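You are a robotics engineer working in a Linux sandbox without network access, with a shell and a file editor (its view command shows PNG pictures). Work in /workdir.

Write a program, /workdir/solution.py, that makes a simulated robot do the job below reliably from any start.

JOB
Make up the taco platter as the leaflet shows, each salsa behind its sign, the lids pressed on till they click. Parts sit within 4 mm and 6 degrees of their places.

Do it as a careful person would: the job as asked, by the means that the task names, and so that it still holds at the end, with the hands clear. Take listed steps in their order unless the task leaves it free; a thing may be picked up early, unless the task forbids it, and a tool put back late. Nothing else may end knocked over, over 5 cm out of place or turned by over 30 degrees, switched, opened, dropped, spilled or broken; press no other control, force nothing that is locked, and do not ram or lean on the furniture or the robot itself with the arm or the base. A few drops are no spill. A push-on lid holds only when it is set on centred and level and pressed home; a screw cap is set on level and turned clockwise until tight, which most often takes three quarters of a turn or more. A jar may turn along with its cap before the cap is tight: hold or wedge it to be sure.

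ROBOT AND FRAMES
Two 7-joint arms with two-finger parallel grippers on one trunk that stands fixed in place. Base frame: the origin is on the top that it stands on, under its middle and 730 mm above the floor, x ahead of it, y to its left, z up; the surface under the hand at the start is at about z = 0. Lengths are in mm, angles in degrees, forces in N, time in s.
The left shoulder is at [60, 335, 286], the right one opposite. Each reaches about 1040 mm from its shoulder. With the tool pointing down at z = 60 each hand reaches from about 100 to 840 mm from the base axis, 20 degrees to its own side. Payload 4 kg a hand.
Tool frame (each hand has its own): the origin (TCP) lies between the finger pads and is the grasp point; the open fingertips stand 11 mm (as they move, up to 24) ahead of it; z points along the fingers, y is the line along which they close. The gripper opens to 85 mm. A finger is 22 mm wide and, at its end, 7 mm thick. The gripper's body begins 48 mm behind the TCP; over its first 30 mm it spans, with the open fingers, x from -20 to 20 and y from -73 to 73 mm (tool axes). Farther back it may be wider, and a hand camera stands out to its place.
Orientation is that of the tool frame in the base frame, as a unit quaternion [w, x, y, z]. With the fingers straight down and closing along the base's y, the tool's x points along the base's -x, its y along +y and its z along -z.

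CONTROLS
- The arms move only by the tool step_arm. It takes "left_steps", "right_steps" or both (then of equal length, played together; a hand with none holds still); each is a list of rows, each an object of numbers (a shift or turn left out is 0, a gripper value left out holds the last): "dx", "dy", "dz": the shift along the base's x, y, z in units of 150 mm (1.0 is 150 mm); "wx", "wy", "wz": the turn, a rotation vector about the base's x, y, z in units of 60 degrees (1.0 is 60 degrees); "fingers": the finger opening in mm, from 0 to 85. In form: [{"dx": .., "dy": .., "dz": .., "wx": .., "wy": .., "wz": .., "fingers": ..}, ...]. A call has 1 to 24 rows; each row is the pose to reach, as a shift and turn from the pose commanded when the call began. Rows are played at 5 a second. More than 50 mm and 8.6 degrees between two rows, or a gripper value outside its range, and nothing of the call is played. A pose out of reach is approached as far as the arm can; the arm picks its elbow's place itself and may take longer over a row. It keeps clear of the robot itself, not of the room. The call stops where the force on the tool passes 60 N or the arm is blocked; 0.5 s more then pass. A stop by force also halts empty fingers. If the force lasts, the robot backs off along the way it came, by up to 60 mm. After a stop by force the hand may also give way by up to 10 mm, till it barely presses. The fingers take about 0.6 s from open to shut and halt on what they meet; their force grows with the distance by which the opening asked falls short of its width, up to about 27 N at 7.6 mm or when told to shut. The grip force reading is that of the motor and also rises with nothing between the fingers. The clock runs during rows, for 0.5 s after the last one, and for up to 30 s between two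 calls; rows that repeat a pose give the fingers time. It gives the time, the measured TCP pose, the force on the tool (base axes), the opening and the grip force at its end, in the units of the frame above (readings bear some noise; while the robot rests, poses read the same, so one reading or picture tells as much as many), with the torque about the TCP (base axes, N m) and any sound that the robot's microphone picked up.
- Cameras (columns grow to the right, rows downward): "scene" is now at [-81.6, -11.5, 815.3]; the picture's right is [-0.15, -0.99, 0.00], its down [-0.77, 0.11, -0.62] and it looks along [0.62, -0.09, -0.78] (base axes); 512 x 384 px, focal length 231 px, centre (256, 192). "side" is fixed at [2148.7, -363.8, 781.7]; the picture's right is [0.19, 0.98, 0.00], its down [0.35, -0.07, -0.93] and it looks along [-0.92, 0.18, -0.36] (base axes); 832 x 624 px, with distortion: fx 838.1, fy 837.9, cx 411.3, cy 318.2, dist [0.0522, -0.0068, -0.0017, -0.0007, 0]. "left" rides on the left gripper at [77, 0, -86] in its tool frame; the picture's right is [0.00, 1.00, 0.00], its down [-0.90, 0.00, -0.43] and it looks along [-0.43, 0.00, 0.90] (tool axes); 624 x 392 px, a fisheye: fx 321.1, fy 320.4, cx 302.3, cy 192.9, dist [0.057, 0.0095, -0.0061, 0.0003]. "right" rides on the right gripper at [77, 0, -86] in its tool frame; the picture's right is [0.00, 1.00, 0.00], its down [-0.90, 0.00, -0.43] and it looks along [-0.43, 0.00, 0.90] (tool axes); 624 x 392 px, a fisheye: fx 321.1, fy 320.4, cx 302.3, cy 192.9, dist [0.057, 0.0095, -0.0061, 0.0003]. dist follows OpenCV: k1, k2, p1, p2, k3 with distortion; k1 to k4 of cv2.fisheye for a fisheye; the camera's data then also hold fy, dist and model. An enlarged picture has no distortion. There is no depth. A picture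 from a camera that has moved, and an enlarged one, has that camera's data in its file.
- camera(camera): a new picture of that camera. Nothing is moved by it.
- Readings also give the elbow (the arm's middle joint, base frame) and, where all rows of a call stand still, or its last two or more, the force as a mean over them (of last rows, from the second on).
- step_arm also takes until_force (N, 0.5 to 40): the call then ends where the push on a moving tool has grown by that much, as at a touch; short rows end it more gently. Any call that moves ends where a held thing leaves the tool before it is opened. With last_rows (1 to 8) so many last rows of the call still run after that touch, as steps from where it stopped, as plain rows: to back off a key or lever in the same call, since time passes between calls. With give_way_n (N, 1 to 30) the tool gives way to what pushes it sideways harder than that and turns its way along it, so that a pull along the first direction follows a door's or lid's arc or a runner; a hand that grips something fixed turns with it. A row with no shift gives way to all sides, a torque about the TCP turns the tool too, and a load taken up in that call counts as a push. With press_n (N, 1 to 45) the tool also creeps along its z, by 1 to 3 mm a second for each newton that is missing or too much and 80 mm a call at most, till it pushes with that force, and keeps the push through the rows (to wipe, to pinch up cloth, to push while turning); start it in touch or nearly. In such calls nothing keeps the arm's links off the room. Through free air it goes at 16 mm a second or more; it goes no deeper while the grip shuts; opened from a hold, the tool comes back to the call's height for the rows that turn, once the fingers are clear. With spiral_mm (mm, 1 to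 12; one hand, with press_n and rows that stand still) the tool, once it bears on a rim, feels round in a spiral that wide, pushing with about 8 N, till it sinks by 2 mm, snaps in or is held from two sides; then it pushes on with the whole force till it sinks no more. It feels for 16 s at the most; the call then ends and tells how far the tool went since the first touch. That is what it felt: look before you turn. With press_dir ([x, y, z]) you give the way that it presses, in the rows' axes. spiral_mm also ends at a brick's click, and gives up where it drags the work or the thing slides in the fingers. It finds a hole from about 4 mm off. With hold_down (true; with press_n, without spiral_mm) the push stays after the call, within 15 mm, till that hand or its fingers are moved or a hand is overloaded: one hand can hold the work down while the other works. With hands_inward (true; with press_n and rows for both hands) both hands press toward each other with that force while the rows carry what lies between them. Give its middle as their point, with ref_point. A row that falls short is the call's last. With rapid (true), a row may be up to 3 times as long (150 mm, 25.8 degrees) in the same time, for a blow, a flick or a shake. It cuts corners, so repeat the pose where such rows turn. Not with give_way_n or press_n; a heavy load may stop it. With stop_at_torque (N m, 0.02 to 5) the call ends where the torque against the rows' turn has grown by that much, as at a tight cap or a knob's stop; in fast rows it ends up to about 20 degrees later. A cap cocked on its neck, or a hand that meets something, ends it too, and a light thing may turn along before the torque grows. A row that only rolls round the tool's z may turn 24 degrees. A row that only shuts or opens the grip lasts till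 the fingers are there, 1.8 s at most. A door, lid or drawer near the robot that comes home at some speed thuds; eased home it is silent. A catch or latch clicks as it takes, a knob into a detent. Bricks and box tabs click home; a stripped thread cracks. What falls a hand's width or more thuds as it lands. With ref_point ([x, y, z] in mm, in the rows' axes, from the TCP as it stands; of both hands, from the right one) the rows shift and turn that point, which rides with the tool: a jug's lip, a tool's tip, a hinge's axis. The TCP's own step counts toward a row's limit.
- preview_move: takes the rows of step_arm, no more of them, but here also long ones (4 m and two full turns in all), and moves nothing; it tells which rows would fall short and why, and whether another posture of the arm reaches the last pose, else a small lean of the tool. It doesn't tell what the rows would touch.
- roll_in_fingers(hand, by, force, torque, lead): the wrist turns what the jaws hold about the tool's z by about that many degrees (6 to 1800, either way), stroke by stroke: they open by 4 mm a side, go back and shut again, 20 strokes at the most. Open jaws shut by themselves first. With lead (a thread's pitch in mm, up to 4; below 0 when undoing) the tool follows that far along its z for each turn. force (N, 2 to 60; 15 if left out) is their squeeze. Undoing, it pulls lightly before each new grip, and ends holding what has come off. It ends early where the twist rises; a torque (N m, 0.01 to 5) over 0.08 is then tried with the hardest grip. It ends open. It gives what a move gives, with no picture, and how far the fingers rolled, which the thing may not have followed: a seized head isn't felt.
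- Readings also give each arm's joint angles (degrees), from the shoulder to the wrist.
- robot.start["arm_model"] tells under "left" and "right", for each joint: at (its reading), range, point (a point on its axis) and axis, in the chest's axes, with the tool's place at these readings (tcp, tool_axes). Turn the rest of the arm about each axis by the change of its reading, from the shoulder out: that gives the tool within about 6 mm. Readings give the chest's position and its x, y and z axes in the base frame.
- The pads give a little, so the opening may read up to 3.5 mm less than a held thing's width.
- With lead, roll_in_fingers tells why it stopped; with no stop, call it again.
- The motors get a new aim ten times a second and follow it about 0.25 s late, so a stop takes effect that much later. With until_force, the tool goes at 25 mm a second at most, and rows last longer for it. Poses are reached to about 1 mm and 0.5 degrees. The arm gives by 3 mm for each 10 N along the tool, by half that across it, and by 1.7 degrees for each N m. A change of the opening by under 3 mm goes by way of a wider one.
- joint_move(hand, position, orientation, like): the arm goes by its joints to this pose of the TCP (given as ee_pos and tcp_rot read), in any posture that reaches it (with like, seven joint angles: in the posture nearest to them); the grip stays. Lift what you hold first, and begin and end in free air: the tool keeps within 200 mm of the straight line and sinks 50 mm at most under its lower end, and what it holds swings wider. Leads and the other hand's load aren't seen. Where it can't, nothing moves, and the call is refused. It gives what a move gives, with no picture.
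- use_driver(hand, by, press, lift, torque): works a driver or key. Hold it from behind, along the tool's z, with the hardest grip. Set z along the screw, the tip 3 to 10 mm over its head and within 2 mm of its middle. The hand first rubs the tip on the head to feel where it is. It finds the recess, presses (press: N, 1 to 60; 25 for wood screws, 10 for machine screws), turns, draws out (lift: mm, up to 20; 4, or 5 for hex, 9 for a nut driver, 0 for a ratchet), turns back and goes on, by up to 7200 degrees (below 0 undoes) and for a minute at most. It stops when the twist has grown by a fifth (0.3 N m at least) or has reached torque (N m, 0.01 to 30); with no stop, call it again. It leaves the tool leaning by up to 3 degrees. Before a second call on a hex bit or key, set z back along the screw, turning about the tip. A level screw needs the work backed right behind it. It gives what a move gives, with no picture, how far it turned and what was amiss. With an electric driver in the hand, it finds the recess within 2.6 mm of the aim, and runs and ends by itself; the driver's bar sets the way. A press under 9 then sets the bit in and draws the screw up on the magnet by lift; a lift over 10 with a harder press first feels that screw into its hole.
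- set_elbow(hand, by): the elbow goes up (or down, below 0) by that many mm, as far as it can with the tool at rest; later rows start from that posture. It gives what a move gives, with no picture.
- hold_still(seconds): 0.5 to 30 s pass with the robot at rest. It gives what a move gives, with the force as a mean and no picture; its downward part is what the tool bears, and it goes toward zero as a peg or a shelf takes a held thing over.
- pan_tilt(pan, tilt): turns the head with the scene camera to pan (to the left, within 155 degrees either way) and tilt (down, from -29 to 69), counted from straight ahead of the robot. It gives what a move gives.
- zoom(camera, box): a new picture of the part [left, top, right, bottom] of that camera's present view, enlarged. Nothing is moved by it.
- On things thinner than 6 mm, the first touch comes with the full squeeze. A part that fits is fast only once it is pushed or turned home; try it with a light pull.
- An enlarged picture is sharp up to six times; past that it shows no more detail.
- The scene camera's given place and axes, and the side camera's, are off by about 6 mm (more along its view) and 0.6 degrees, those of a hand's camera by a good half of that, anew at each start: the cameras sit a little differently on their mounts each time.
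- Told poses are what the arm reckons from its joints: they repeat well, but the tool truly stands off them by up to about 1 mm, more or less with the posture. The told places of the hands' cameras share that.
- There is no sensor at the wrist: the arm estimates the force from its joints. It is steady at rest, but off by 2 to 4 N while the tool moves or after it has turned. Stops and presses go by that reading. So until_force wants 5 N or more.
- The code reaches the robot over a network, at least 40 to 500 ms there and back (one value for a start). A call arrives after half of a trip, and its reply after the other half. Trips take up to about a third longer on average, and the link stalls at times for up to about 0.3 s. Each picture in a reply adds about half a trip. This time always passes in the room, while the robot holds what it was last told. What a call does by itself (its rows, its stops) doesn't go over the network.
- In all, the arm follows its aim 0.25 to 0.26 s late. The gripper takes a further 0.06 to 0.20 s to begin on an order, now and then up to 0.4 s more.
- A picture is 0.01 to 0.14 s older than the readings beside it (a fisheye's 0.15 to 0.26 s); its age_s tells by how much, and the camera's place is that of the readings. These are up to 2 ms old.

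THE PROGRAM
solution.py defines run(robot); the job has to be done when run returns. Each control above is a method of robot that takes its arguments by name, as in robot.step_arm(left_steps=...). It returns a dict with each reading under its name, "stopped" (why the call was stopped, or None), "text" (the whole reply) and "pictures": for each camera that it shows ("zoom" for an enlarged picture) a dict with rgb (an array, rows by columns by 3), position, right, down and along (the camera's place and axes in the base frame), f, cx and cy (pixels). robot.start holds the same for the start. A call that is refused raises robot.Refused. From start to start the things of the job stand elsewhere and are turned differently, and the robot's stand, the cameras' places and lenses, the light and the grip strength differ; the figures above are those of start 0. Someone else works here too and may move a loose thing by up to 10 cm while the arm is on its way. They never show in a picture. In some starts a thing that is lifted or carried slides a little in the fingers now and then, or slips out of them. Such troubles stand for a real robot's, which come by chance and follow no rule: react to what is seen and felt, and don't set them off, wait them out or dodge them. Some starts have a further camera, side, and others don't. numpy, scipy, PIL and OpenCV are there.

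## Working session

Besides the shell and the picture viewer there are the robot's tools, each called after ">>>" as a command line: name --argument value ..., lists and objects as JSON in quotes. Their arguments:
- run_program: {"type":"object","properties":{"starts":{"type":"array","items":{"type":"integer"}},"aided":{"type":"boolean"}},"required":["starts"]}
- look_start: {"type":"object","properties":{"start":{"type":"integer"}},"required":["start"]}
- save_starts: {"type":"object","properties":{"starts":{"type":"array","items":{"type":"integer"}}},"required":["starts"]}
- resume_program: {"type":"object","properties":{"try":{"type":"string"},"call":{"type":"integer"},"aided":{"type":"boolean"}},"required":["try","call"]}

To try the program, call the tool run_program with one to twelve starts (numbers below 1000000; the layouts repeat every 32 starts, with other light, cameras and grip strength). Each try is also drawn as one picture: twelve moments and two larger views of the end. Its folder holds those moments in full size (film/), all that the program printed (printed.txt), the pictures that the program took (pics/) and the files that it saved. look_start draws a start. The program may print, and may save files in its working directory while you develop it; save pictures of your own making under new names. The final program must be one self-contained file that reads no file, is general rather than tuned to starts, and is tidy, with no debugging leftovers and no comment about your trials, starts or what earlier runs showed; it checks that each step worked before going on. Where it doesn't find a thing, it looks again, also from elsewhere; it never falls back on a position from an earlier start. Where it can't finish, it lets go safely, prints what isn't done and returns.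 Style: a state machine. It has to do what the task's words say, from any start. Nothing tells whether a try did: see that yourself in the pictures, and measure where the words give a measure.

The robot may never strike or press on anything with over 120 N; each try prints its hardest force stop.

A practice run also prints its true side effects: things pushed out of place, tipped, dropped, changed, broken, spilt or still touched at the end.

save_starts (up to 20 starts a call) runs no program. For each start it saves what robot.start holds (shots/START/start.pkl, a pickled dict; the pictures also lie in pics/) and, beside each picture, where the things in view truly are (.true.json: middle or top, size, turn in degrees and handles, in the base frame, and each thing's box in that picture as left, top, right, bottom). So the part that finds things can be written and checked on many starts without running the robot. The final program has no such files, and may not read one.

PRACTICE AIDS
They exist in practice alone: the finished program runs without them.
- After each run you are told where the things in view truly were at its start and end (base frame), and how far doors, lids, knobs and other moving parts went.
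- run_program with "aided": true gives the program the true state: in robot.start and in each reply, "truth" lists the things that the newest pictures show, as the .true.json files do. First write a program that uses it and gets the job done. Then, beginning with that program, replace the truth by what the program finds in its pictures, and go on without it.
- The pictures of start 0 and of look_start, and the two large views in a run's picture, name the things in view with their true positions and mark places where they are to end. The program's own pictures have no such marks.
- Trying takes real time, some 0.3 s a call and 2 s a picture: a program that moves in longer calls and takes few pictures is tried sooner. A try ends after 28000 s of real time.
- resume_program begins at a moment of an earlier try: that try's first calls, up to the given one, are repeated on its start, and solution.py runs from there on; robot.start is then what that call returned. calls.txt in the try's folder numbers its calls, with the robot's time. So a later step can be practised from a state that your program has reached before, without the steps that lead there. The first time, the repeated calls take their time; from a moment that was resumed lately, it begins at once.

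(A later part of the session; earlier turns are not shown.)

```bash
cd /workdir && cat src/c_parts.py src/d_arm.py
```

```text
# ---------------------------------------------------------------- the parts of the kit

MAT_TOP, BOARD_TOP = 12.0, 28.0
SALSAS = ("red", "green", "orange", "white")
STATIONS = (-111.0, -37.0, 37.0, 111.0)
RACK_AT, RAIL_AT = (-48.0, -42.0), (52.0, 0.0)
RACK_PINS, RAIL_PINS, PIN_HEIGHT = 113.0, 150.0, 16.0
VALLEYS = (-66.5, 0.0, 66.5)
RINGS = ((-80.0, 128.0), (-18.0, 128.0))
SLOT_X, SLOT_HEIGHT = 99.0, 11.0
LID_SEAT = 33.0

BRIGHT, DARK = np.full(3, 1 / 3), np.full(3, -1 / 3)
TINTS = {"red": (1, -0.6, -0.4), "green": (0, 1, -1), "orange": (0.8, 0, -0.8), "white": BRIGHT}


def box_corners(x, y, z):
    return np.array([[a, b, c] for a in x for b in y for c in z], float)


def drum_corners(profile, centre=(0, 0, 0)):
    return np.vstack([spokes(16) * radius * 1.01 + height * Z + centre for radius, height in profile])


def disc_points(radius, height):
    return np.vstack([spokes(12) * radius, spokes(6) * radius / 2]) + height * Z


def board_outline():
    """The origin is the middle of the board's top; x runs toward the sign slots."""
    shape = Outline()
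    steel, wood = (-0.5, 0, 1), (1, 0, -1)
    for x, y in RINGS:
        shape.circle((x, y, 7), 25.0, 36, tint=steel)
        shape.circle((x, y, 7), 20.2, 36, inward=(1, 0), tint=steel)
    for (x, y), half in ((RACK_AT, RACK_PINS), (RAIL_AT, RAIL_PINS)):
        for side in (-1, 1):
            shape.circle((x, y + side * half, PIN_HEIGHT), 2.46, 20, tint=Z)
    for side in (-1, 1):
        shape.line((side * 109.6, -165, -2.2), (side * 109.6, 165, -2.2), 30, 0.2 * Z - side * X, inward=-side * X, tint=wood)
        shape.line((-105, side * 169.6, -2.2), (105, side * 169.6, -2.2), 24, 0.2 * Z - side * Y, inward=-side * Y, tint=wood)
        for y in STATIONS:
            x = SLOT_X + side * 2.27
            shape.line((x, y - 25, SLOT_HEIGHT), (x, y + 25, SLOT_HEIGHT), 12, inward=side * X, tint=X)
            x = SLOT_X + side * 6.13
            shape.line((x, y - 25, SLOT_HEIGHT), (x, y + 25, SLOT_HEIGHT), 8, side * X, inward=-side * X, tint=X)
            end = y + side * 26.3
            shape.line((SLOT_X - 1.8, end, SLOT_HEIGHT), (SLOT_X + 1.8, end, SLOT_HEIGHT), 4, inward=side * Y, tint=X)
    for y in STATIONS:
        shape.solid(box_corners((SLOT_X - 6, SLOT_X + 6), (y - 30, y + 30), (0, SLOT_HEIGHT - 0.5)))
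    return shape


def leaflet_outline():
    """The origin is the middle of the card's lower edge; x is the way that it faces, z runs up it."""
    shape = Outline()
    for side in (-1, 1):
        shape.line((0, side * 210, 5), (0, side * 210, 290), 24, X, inward=-side * Y, tint=BRIGHT)
    shape.line((0, -205, 0), (0, 205, 0), 36, X, inward=Z, tint=BRIGHT)
    (y0, y1), (z0, z1) = PLAN_VIEW
    for y, side in ((y0, 1), (y1, -1)):
        shape.line((0, y, z0), (0, y, z1), 12, X, inward=side * Y, tint=DARK)
    for z, side in ((z0, 1), (z1, -1)):
        shape.line((0, y0, z), (0, y1, z), 16, X, inward=side * Z, tint=DARK)
    return shape


# The leaflet's drawing "from above": its extent in y and z, and the middles of its four cups.
PLAN_VIEW = ((47.0, 153.5), (11.5, 80.0))
DRAWN_CUPS = [(0.0, 100.2 + 0.313 * y, 29.5) for y in STATIONS]
LEAFLET_LEAN = 30.0


class Kind:
    """What all things of one kind share. The origin is the middle of the underside.

    They are gripped along their y, `width` across, with the pads about one of `grip_at` and the
    fingertips down to `floor`; `squeeze` is how much less than that width the fingers are asked for.
    The tool may lean about y by up to `most_lean`, and about x by one of `rolls`. From the other hand
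    they are taken at one of `catch_at`, where that differs. A turn by `period` about their own axis
    leaves them looking the same. `sway` is how far they stray in a seat: three shifts and three turns
    along their own axes; `rocks` are the turns about y at which they rest there, and `gropes` the
    shifts along x by which they are felt into it.
    """
    name, colour, round, soft, period = "", None, False, True, 180.0
    width, grip_at, catch_at, floor, squeeze = 0.0, (), (), 0.0, 10.0
    most_lean, rolls = 30.0, (0.0,)
    least_support, sway, rocks, gropes = 0.45, (3, 3, 0.5, 0.3, 0.3, 3), (0.0,), (0.0,)

    def __init__(self):
        self.outline = Outline()
        self.hulls = self.build(self.outline)
        self.planes = [hull_planes(hull) for hull in self.hulls]
        self.corners = np.vstack(self.hulls)
        self.middle = (self.corners.min(0) + self.corners.max(0)) / 2
        self.radius = float(np.linalg.norm(self.corners - self.middle, axis=1).max())
        self.height = float(self.corners[:, 2].max())
        self.title = f"{self.colour} {self.name}" if self.colour else self.name

    def build(self, shape):
        """Fills in the outline and returns the corners of the convex pieces."""
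        raise NotImplementedError

    def gripped(self, opening):
        """The outline between fingers at an opening."""
        return self.outline.squashed(min(1.0, opening / self.width) if self.soft else 1.0)

    def tilts(self):
        """The ways in which it may rest, apart from turns about the vertical."""
        return [np.eye(3)]

    def righted(self, pose, shot):
        """The pose with what the outline leaves open taken from a picture."""
        return pose

    def spins(self):
        return np.arange(0, 360, 15 if self.round else self.period)

    def turned_like(self, pose, other):
        """Of the poses that look the same, the one nearest to another."""
        relative = inverse(pose) @ other
        angle = azimuth((turn_between(relative[:3, 2], Z) @ relative[:3, :3])[:, 0])
        return pose @ spin(angle if self.round else self.period * np.round(angle / self.period))

    def attitudes(self, tilt, step=None):
        """Its poses all round the vertical when it rests at the origin with a tilt."""
        upright = tilt[2, 2] > 0.999
        step = step or (15.0 if self.round else min(6.0, np.degrees(6.0 / self.radius)))
        found = []
        for yaw in [0.0] if upright and self.round else np.arange(0, 180 if upright else 360, step):
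            rotation = turn(Z, yaw) @ tilt
            middle = rotation @ self.middle
            found.append(frame((-middle[0], -middle[1], -(self.corners @ rotation[2]).min()), rotation))
        return found


class Rack(Kind):
    name, width, grip_at, floor = "rack", 34.0, ((0, -33.2, 18), (0, 33.2, 18)), 8.0
    soft, most_lean, least_support = False, 18.0, 0.3

    def build(self, shape):
        hulls = [box_corners((-40, 40), (-123, 123), (0, 3))]
        for side in (-1, 1):
            shape.line((side * 39.8, -123, 2.8), (side * 39.8, 123, 2.8), 40, Z, side * X)
            shape.line((-40, side * 123, 2.8), (40, side * 123, 2.8), 14, Z, side * Y)
            shape.circle((0, side * RACK_PINS, 2.8), 5.0, 20, inward=(1, 0), tint=BRIGHT)
            for tops, feet in (((21.7, 44.6), (14.5, 52.0)), ((88.4, 102.1), (80.8, 102.6))):
                section = [(side * y, z) for ys, z in ((tops, 30.6), (feet, 2.8)) for y in ys]
                hulls.append(np.array([(x, y, z) for x in (-39.2, 39.2) for y, z in section]))
                shape.solid(hulls[-1])
                for top, foot, way in zip(tops, feet, (-side, side)):
                    flank = unit((0, way * 28, abs(top - foot)))
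                    shape.line((-39, side * top, 30.6), (39, side * top, 30.6), 10, Z, flank)
                    shape.line((-39, side * foot, 2.8), (39, side * foot, 2.8), 10, flank)
                    for end in (-1, 1):
                        shape.line((end * 39.2, side * top, 30.6), (end * 39.2, side * foot, 2.8), 3, end * X, flank)
                for end in (-1, 1):
                    shape.line((end * 39.2, side * tops[0], 30.6), (end * 39.2, side * tops[1], 30.6), 4, Z, end * X)
                shape.patch([(x, side * np.mean(tops), 31) for x in (-25, 0, 25)], Z, "pale")
        return hulls


class Rail(Kind):
    name, width, grip_at, floor = "rail", 26.0, ((0, 0, 10),), 3.0
    soft, most_lean = False, 22.0

    def build(self, shape):
        slate = (-1.3, 0, 0.6)
        for side in (-1, 1):
            shape.line((side * 29.9, -162, 14.2), (side * 29.9, 162, 14.2), 44, Z, inward=-side * X, tint=slate)
            shape.line((-30, side * 162, 14.2), (30, side * 162, 14.2), 12, Z, inward=-side * Y, tint=slate)
            shape.line((side * 29.9, -162, 0), (side * 29.9, 162, 0), 44, side * X, inward=Z, tint=slate)
            shape.circle((0, side * RAIL_PINS, 14.2), 4.65, 16, inward=(1, 0), tint=BRIGHT)
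            shape.patch([(x, side * y, 14) for x in (-20, 20) for y in (0, 74, 140)], Z, "black")
        for y in STATIONS:
            shape.circle((0, y, 14.2), 24.6, 32)
        return [box_corners((-30, 30), (-162, 162), (0, 14))]


class Taco(Kind):
    name, width, grip_at, floor, squeeze = "taco", 44.0, ((0, 0, 47),), 33.0, 6.0
    catch_at, most_lean, rolls = ((-18, 0, 45), (18, 0, 45)), 20.0, (0.0, -5.0, 5.0, -9.0, 9.0)
    least_support, sway = 0.37, (3, 2, 0.7, 3, 1, 3)

    def build(self, shape):
        angles = np.radians(np.linspace(10, 170, 36))
        x, z = 59.6 * np.cos(angles), 4.1 + 47.1 * np.sin(angles) ** 1.21
        half, rim = 11.4 + 0.21 * z, unit(np.column_stack([x / 60, 0 * x, z / 45 + 0.3]))
        hull = [box_corners((-61.5, 61.5), (-11.4, 11.4), (0,))]
        for side in (-1, 1):
            wall = unit((0, side, -0.21))
            outer, inner = (np.column_stack([x, side * (half - inset), z]) for inset in (0, 2.1))
            shape.add(outer, np.gradient(outer, axis=0), rim, wall, inward=-side * Y - 0.5 * rim, tint=(0.5, 0.5, 0))
            shape.add(inner, np.gradient(inner, axis=0), rim, inward=side * Y, tint=(0.5, 0.5, 0))
            shape.line((side * 61.8, -9, 2.3), (side * 61.8, 9, 2.3), 6, unit((side, 0, 0.6)), inward=-side * X, tint=(0.5, 0.5, 0))
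            shape.line((-58, side * 11.6, 1), (58, side * 11.6, 1), 20, unit((0, side, -0.5)), inward=Z, tint=(1, 0, -1))
            shape.patch(outer[6:-6:3] - side * Y, Z, "shell")
            shape.patch([(a, side * (11.4 + 0.21 * c), c) for a in (-30, -15, 0, 15, 30) for c in (15, 24, 33)], wall, "shell")
            hull.append(outer[::5])
        shape.solid([(0.85 * a, side * (8 + 0.18 * c), 0.85 * c) for a, c in zip(x[::5], z[::5]) for side in (-1, 1)])
        shape.patch([(a, b, 38) for a in (-30, -15, 0, 15, 30) for b in (-5, 5)], Z, "filling")
        return [np.vstack(hull + [[(0, -22, 51), (0, 22, 51)]])]

    def tilts(self):
        return [np.eye(3), turn(X, 78)]


class Lime(Kind):
    name, round, width, grip_at, floor = "lime", True, 46.0, ((0, 0, 21),), 10.0
    most_lean, sway = 45.0, (2, 2, 0.7, 5, 5, 3)

    def build(self, shape):
        shape.circle((0, 0, 24.2), 21.5, 40, tint=(0.5, 0, 0.5))
        shape.circle((0, 0, 24.2), 18.8, 40, inward=(1, 0), tint=Z)
        shape.circle((0, 0, 24.0), 22.95, 40, Z, tint=(0, 1, -1))
        shape.patch(disc_points(14, 24), Z, "lime")
        return [drum_corners([(6, 0), (17, 7), (22, 16), (23, 24)])]

    def tilts(self):
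        return [np.eye(3), turn(X, 38)]


class Cup(Kind):
    name, round, width, grip_at, floor = "cup", True, 54.0, ((0, 0, 39),), 23.0
    most_lean, least_support = 48.0, 0.4

    def __init__(self, colour):
        self.colour = colour
        super().__init__()

    def build(self, shape):
        tint = TINTS[self.colour]
        out = spokes(64)
        shape.circle((0, 0, 32.5), 25.7, 64, Z, (-1, 0.4), (-1, -0.5), tint=tint, rule=BOTH)
        shape.add(25.7 * out + 32.5 * Z, np.cross(Z, out), out - 0.4 * Z, 1.4 * Z - out, rule=BOTH)
        shape.circle((0, 0, 32.5), 25.7, 64, 0 * Z, (1, -1.4), (-1, -0.5), tint=tint)
        shape.circle((0, 0, 42.1), 26.5, 32, Z, (1, 0), faint=90)
        shape.circle((0, 0, 0), 21.8, 28, 0 * Z, (1, -0.1), (-1, 1), tint=tint, faint=50)
        shape.lathe([(21.8 + z / 8, z) for z in range(0, 33, 4)], tint=tint, faint=50)
        shape.patch(disc_points(19, 32.5), 0.3 * Z, self.colour)
        for out in spokes(12):
            shape.patch([23 * out + 10 * Z, 24 * out + 22 * Z], out - 0.8 * Z, self.colour)
        return [drum_corners([(22, 0), (27, 42)])]

    def tilts(self):
        return [np.eye(3), turn(X, 83)]


class Lid(Kind):
    name, round, width, grip_at, floor = "lid", True, 58.0, ((0, 0, 10),), 1.5
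    most_lean, least_support = 36.0, 0.55

    def build(self, shape):
        shape.circle((0, 0, 11.8), 24.9, 48, inward=(1, 0), tint=BRIGHT)
        shape.circle((0, 0, 11.4), 29.0, 48, tint=BRIGHT)
        shape.patch(spokes(20) * 26.7 + 11.8 * Z, Z, "white")
        return [drum_corners([(29, 0), (29, 12)])]


class Sign(Kind):
    name, width, grip_at, floor = "sign", 50.0, ((0, 0, 35),), 21.0
    most_lean, sway = 42.0, (0.4, 1.5, 0.3, 0.3, 5, 0.8)
    rocks, gropes = (0.0, -8.0, 8.0), (0.0, 1.3, -1.3, 2.6, -2.6)

    def __init__(self, colour):
        self.colour = colour
        super().__init__()

    def build(self, shape):
        """The foot counts only when seen face on, as when lying flat; a holder or a slot hides it."""
        tint = TINTS[self.colour]
        shaded_tint, shaded_colour = (0.0, "pale") if self.colour == "white" else (tint, self.colour)
        for side in (-1, 1):
            x, face, flat = side * 1.5, side * X, unit(side * X - 1.2 * Z)
            shape.line((x, -25, 44), (x, 25, 44), 20, Z, face, inward=-face - 0.5 * Z, tint=tint)
            shape.line((x, -25, 0), (x, 25, 0), 20, flat, inward=Z, tint=tint, faint=55)
            for end in (-1, 1):
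                shape.line((x, end * 25, 16), (x, end * 25, 44), 10, face, end * Y, inward=-end * Y, tint=shaded_tint)
                shape.line((x, end * 25, 0), (x, end * 25, 16), 6, flat, inward=-end * Y, tint=tint, faint=55)
            shape.patch([(x, y, z) for y in (-18, 0, 18) for z in (5, 22)], flat, self.colour)
            shape.line((-1.5, side * 25, 44), (1.5, side * 25, 44), 4, inward=-side * Y, tint=shaded_tint)
        for z, colour in ((39, shaded_colour), (43.7, self.colour)):
            shape.patch([(0, y, z) for y in range(-22, 23, 6)], 0 * Z, colour)
        return [box_corners((-1.5, 1.5), (-25, 25), (0, 44))]

    def tilts(self):
        return [np.eye(3), turn(Y, 90)]

    def righted(self, pose, shot):
        """Both faces bear the word in their upper half, which tells a flat sign's top from its foot."""
        if abs(pose[2, 2]) > 0.6:
            return pose
        band = np.array([(0, y, z) for y in np.arange(-19, 19, 0.7) for z in (26, 28, 30, 32)])
        options = [pose, pose @ frame((0, 0, 44), turn(X, 180))]
        return max(options, key=lambda option: shot.sample(shot.project(carry(option, band))).std(axis=0).sum())

    def gripped(self, opening):
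        """The silhouette with the foot; the pads cover a sliver of the upper sides."""
        shape, tint = Outline(), 0.0 if self.colour == "white" else TINTS[self.colour]
        for side in (-1, 1):
< truncated lines 303-308 >
... 26, 44)):
                    shape.line((x, end * half, low), (x, end * half, high), 8, face, inward=-end * Y, tint=TINTS[self.colour])
        return shape


class Fallen(Kind):
    """A thing on its side, as it is gripped from above to be handed over. `own` is its proper frame in this one."""
    period = 360.0

    def __init__(self, proper, own, rest, **grip):
        self.proper, self.own, self.rest = proper, own, rest
        for name in ("name", "colour", "soft", "squeeze", "least_support"):
            setattr(self, name, getattr(proper, name))
        vars(self).update(grip)
        super().__init__()

    def build(self, shape):
        hulls = self.proper.build(shape)
        shape.move(self.own)
        return [carry(self.own, hull) for hull in hulls]

    def tilts(self):
        return [self.rest]

    def righted(self, pose, shot):
        return self.like(self.proper.righted(pose @ self.own, shot))

    def like(self, pose):
        """The pose of this kind that matches a pose of the proper kind."""
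        return max((pose @ spin(degrees) @ inverse(self.own) for degrees in self.proper.spins()), key=lambda option: option[2, 2])


BOARD, LEAFLET = board_outline(), leaflet_outline()
RACK, RAIL, TACO, LIME, LID = Rack(), Rail(), Taco(), Lime(), Lid()
CUPS = {colour: Cup(colour) for colour in SALSAS}
SIGNS = {colour: Sign(colour) for colour in SALSAS}
FALLEN = {fallen.proper: fallen for fallen in (
    Fallen(TACO, frame((0, 25.5, 22), turn(X, 90)), turn(X, -12),
           width=51.0, grip_at=((-18, 0, 36), (18, 0, 36)), floor=19.0, most_lean=20.0),
    *(Fallen(cup, frame((-21, 0, 27), turn(Y, 90)), turn(Y, -7), width=48.0, grip_at=((-15, 0, 30),), floor=15.0, most_lean=20.0)
      for cup in CUPS.values()),
    *(Fallen(sign, frame((-22, 0, 1.5), turn(Y, 90)), np.eye(3), width=50.0, grip_at=((-18, 0, 3),), floor=0.3, most_lean=0.0)
      for sign in SIGNS.values()))}


# ---------------------------------------------------------------- arms and hand cameras

UPPER_ARM, FOREARM, WRIST_TO_TCP = 420.8, 314.4, 309.5
DOWN = np.diag([1.0, -1.0, -1.0])
ROW_UNITS = np.array([150.0] * 3 + [60.0] * 3)


class Setback(Exception):
    """A step did not go as planned; the robot is safe and may try again."""


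def tip_depth(opening):
    """How far the fingertips stand ahead of the TCP at an opening."""
    return 11.0 + np.sqrt(57.5 ** 2 - (opening / 2 - 5.5) ** 2) - 44.0


def aimed(yaw, lean=0.0):
    """The tool pointing down with its camera toward `yaw`, its fingers leaning that way by `lean`."""
    return turn(Z, yaw) @ turn(Y, -lean) @ DOWN


def lean_and_yaw(rotation):
    """Splits a tool's rotation into a lean (a rotation vector in the yawed frame) and a yaw."""
    lean = turn_between(-Z, rotation[:, 2])
    yaw = azimuth(lean.T @ rotation[:, 0])
    return rotation_vector(lean) @ turn(Z, yaw), yaw


def gripper_hulls(opening, margin):
    """The corners of the gripper's convex pieces in the tool frame; sections list (y, z, half of x)."""
    tip, y = tip_depth(opening), opening / 2
    pad = [(y, tip, 11), (y + 7.5, tip, 11), (y + 14, tip - 20, 11), (y + 15, tip - 38, 14), (y, tip - 38, 11)]
    inner = [(y + 2, tip - 38, 19), (y + 16, tip - 36, 19), (20, -68, 19), (6, -68, 19)]
    outer = [(y + 12, tip - 38, 14), (y + 30, tip - 47, 14), (71, -66, 14), (40, -70, 14)]
    palm = [(0, -50, 20), (30, -58, 20), (45, -75, 30), (0, -66, 36), (0, -75, 36)]
    hulls = [np.array([(end * half, side * a, b) for a, b, half in section for end in (-1, 1)])
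             for side in (-1, 1) for section in (pad, inner, outer, palm)]
    return [hull + margin * np.sign(hull - hull.mean(0)) for hull in hulls]


def gripper_balls(opening):
    """Balls (x, y, z, radius) in the tool frame that stand for the fingers, hand, camera and wrist."""
    tip = tip_depth(opening)
    section = [(1, 1, 1), (6.5, 1, 1), (4, 9, 4), (5, 16, 4), (9, 24, 5), (9, 33, 6), (22, 50, 8)]
    balls = [(x * (11 - radius + 4 * (back > 30)), side * (opening / 2 + y), tip - back, radius)
             for y, back, radius in section for x in (-1, 0, 1) for side in (-1, 1)]
    balls += [(0, y, z, 20) for y in (-53, -20, 20, 53) for z in (-68, -90)]
    balls += [(0, 0, z, 46) for z in (-112, -150, -190, -230, -270, -310)]
    balls += [(x, y, -104, 20) for x in (50, 82) for y in (-28, 0, 28)]
    return np.array(balls, float)


class Rig:
    """The robot with its latest readings, and the sounds heard since they were last cleared."""

    def __init__(self, robot):
        self.robot = robot
        self.readings, self.sounds = dict(robot.start), ""
        self.hands = {side: Hand(self, side) for side in ("left", "right")}

    def call(self, control, **arguments):
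        try:
            reply = getattr(self.robot, control)(**arguments)
        except self.robot.Refused as refusal:
            raise Setback(f"{control} was refused: {refusal}") from refusal
        self.readings.update(reply)
        self.sounds += str(reply.get("heard") or "")
        return reply


class Hand:
    """One arm with its gripper and its camera. `offset` makes its readings agree with the other arm's."""

    def __init__(self, rig, side):
        self.rig, self.side = rig, side
        self.outward = 1.0 if side == "left" else -1.0
        start = rig.robot.start
        self.shoulder = np.array(start["chest position"]) + start["arm_model"][side]["point"][1]
        self.offset = np.zeros(3)
        self.lens = Shot(start["pictures"][side])
        self.camera_in_tool = inverse(self.tool) @ self.lens.told
        self.mount = np.eye(4)
        self.gains = np.ones(3)
        self.aim = self.tool

    def reading(self, name):
        return self.rig.readings[f"{self.side}_{name}"]

    @property
    def tool(self):
        w, x, y, z = self.reading("tcp_rot")
        return frame(self.reading("ee_pos") + self.offset, Rotation.from_quat([x, y, z, w]).as_matrix())

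    @property
    def opening(self):
        return float(self.reading("width"))

    @property
    def force(self):
        return np.array(self.reading("wrist_force"), float)

    # -- posture

    def joints_at(self, tool):
        """The elbow and the wrist for a tool pose, with the elbow as high as it goes."""
        wrist = tool[:3, 3] - WRIST_TO_TCP * tool[:3, 2]
        line = wrist - self.shoulder
        span = np.clip(np.linalg.norm(line), 120.0, UPPER_ARM + FOREARM - 0.1)
        along = (UPPER_ARM ** 2 - FOREARM ** 2 + span ** 2) / (2 * span)
        up = unit(Z - unit(line) * unit(line)[2])
        return self.shoulder + unit(line) * along + up * np.sqrt(max(UPPER_ARM ** 2 - along ** 2, 0)), wrist

    def bearing(self, tool):
        return azimuth(tool[:3, 3] - WRIST_TO_TCP * tool[:3, 2] - self.shoulder)

    def twist(self, tool):
        """The tool's yaw from the way that the arm points; the last joint ends near 180 either way."""
        return wrapped(lean_and_yaw(tool[:3, :3])[1] - self.bearing(tool))

    def strain(self, tool):
        """Zero for an easy posture, above 1 for one that the arm cannot be trusted to take."""
        elbow, wrist = self.joints_at(tool)
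        span = np.linalg.norm(wrist - self.shoulder)
        bend = angle_between(wrist - elbow, tool[:3, 2])
        across = max(-self.outward * (0.4 * tool[1, 3] + 0.6 * wrist[1]), -self.outward * tool[1, 3] - 50)
        stretch = np.interp(span, (0, 335, 672, 710, 728, 1148), (5.4, 0, 0, 0.9, 1, 11))
        return max(stretch, (bend - 98) / 14, (abs(self.twist(tool)) - 125) / 43, (across - 140) / 70)

    def arm_balls(self, tool):
        """Balls that stand for the links, and for the housings that bulge along the axes of the elbow and the wrist."""
        elbow, wrist = self.joints_at(tool)
        links = [np.linspace(self.shoulder, elbow, 5)[2:], np.linspace(elbow, wrist, 7)[1:]]
        housings = [joint + side * unit(np.cross(wrist - elbow, limb))
                    for joint, limb in ((elbow, elbow - self.shoulder), (wrist, tool[:3, 2])) for side in (-23, 23)]
        return np.column_stack([np.vstack(links + housings), np.full(13, 58.0)])

    def slope(self, tool):
        """How far the upper arm leans forward; near zero, the shoulder's two upright joints wind against each other."""
        upper = self.joints_at(tool)[0] - self.shoulder
        return float(np.degrees(np.arctan2(upper @ heading(self.bearing(tool)), upper[2])))

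    @property
    def wound(self):
        joints = self.reading("joint angles")
        return abs(joints[2]) > 62 or abs(joints[4]) > 100

    def lift_elbow(self):
        if np.linalg.norm(self.joints_at(self.tool)[0] - self.reading("elbow")) > 65:
            self.rig.call("set_elbow", hand=self.side, by=150)
            self.aim = self.tool

    def raised(self, bearing, reach):
        """The tool as it is turned now, high over the bench with the wrist at a bearing and a reach from the shoulder."""
        rotation = turn(Z, bearing - self.bearing(self.tool)) @ self.tool[:3, :3]
        position = self.shoulder + reach * heading(bearing) + WRIST_TO_TCP * rotation[:, 2]
        return frame((*position[:2], 370.0), rotation)

    def unwind(self, goal):
        """Goes by the joints to a pose, into the plain posture there."""
        like = [-self.outward * self.bearing(goal), self.slope(goal), 0, 95, 0, 70, -self.outward * self.twist(goal)]
        x, y, z, w = Rotation.from_matrix(goal[:3, :3]).as_quat()
        self.rig.call("joint_move", hand=self.side, position=[float(v) for v in goal[:3, 3]],
                      orientation=[float(v) for v in (w, x, y, z)], like=[float(v) for v in like])
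        self.aim = self.tool

    # -- moving

    def between(self, start, goal, pace=40.0, swing=7.5, twist=None):
        """Poses from after `start` to `goal`; the yaw goes the way round that the last joint allows."""
        (lean_a, yaw_a), (lean_b, yaw_b) = lean_and_yaw(start[:3, :3]), lean_and_yaw(goal[:3, :3])
        twist = self.twist(start) if twist is None else twist
        yaw = self.twist(goal) - twist + wrapped(self.bearing(goal) - self.bearing(start))
        if abs(wrapped(yaw_b - yaw_a)) < 6:
            yaw = wrapped(yaw_b - yaw_a)
        shift = goal[:3, 3] - start[:3, 3]
        count = int(max(np.linalg.norm(shift) / pace, (abs(yaw) + np.linalg.norm(lean_b - lean_a)) / swing)) + 1
        return [frame(start[:3, 3] + t * shift, turn(Z, yaw_a + t * yaw) @ turn(lean_a + t * (lean_b - lean_a), 1.0) @ DOWN)
                for t in np.arange(1, count + 1) / count]

    def through(self, waypoints, pace=40.0):
        """Poses from where the tool is, through the waypoints."""
        poses = [self.tool]
        joint = -self.outward * self.reading("joint angles")[6]
        twist = joint + wrapped(self.twist(self.tool) - joint)
        for goal in waypoints:
            start = poses[-1]
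            poses += [start] * (len(poses) > 1) + self.between(start, goal, pace, twist=twist)
            same_yaw = abs(wrapped(self.twist(goal) - twist)) < 6
            twist = twist + wrapped(self.twist(goal) - twist) if same_yaw else self.twist(goal)
        return poses[1:]

    def play(self, poses, fingers=None, rest=1, **options):
        """Plays poses as rows; returns the last reply, which tells of any stop.

        Rows count from the commanded pose, which `aim` follows. The arm settles up to 1 mm off
        that pose by chance, so the measured pose only draws `aim` a little toward itself.
        """
        poses = list(poses) + [poses[-1]] * rest
        while poses:
            batch, poses = poses[:22], poses[22:]
            rows = [dict(zip(("dx", "dy", "dz", "wx", "wy", "wz"), map(float, step_between(self.aim, pose) / ROW_UNITS)))
                    for pose in batch]
            if fingers is not None:
                rows = [dict(row, fingers=float(np.clip(fingers, 0, 85))) for row in rows]
            reply = self.rig.call("step_arm", **{f"{self.side}_steps": rows}, **options)
            miss = step_between(batch[-1], self.tool)
            if reply["stopped"] or np.abs(miss).max() > 6:
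                self.aim = batch[-1] if options and not reply["stopped"] else self.tool
                break
            self.aim = stepped(batch[-1], 0.3 * miss)
        return reply

    def run(self, poses, fingers=None):
        stopped = self.play(poses, fingers)["stopped"]
        if stopped:
            raise Setback(f"the {self.side} arm was stopped ({stopped})")
        self.confirm(poses[-1])

    def move(self, *waypoints, fingers=None, pace=40.0):
        self.run(self.through(waypoints, pace), fingers)

    def confirm(self, goal):
        if np.abs(step_between(goal, self.tool)).max() > 6:
            raise Setback(f"the {self.side} arm fell short")

    def trim(self, goal, within=0.5):
        """Repeats a move until the tool has settled close to the pose."""
        for _ in range(3):
            miss = step_between(goal, self.tool)
            if np.abs(miss[:2]).max() < within and abs(miss[2]) < 1.5 * within and np.abs(miss[3:]).max() < 0.6 * within:
                break
            self.move(goal)

    def feel(self, force, *legs):
        """Goes gently by (pose, pace) legs until something is met, and ends barely pressing on it."""
        poses = [self.tool]
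        for goal, pace in legs:
            poses += self.between(poses[-1], goal, pace)
        stopped = self.play(poses[1:], until_force=force)["stopped"]
        if not stopped and np.linalg.norm(step_between(poses[-1], self.tool)[:3]) > 3:
            self.play([self.tool])

    def set_fingers(self, opening):
        return self.play([self.aim], opening, rest=0)

    # -- seeing

    def viewpoint(self, target, distance, yaw, lean=0.0, above=9.0):
        """The tool pose from which the camera sees a point `above` degrees over the picture's middle."""
        rotation = aimed(yaw, lean)
        sight = self.camera_in_tool[:3, :3] @ turn(X, above) @ Z
        return frame(target - rotation @ (self.camera_in_tool[:3, 3] + distance * sight), rotation)

    def look(self, points=None):
        """A picture: enlarged to hold the points, or the camera's whole view."""
        if points is None:
            picture = self.rig.call("camera", camera=self.side)["pictures"][self.side]
        else:
            pixels = self.lens.pixels(carry(inverse(self.tool @ self.camera_in_tool @ self.mount), points))
            low = np.clip(pixels.min(0) - 3, 0, self.lens.size - 40)
            high = np.clip(pixels.max(0) + 3, low + 40, self.lens.size)
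            picture = self.rig.call("zoom", camera=self.side, box=[int(v) for v in np.r_[low, high]])["pictures"]["zoom"]
        shot = Shot(picture, self.mount, self.gains)
        shot.tool = frame(self.tool[:3, 3], shot.told[:3, :3] @ self.camera_in_tool[:3, :3].T)
        shot.told = shot.tool @ self.camera_in_tool
        shot.blinds = [hull_planes(carry(shot.tool, hull)) for hull in gripper_hulls(self.opening + 3.4, 1.2)]
        return shot
```

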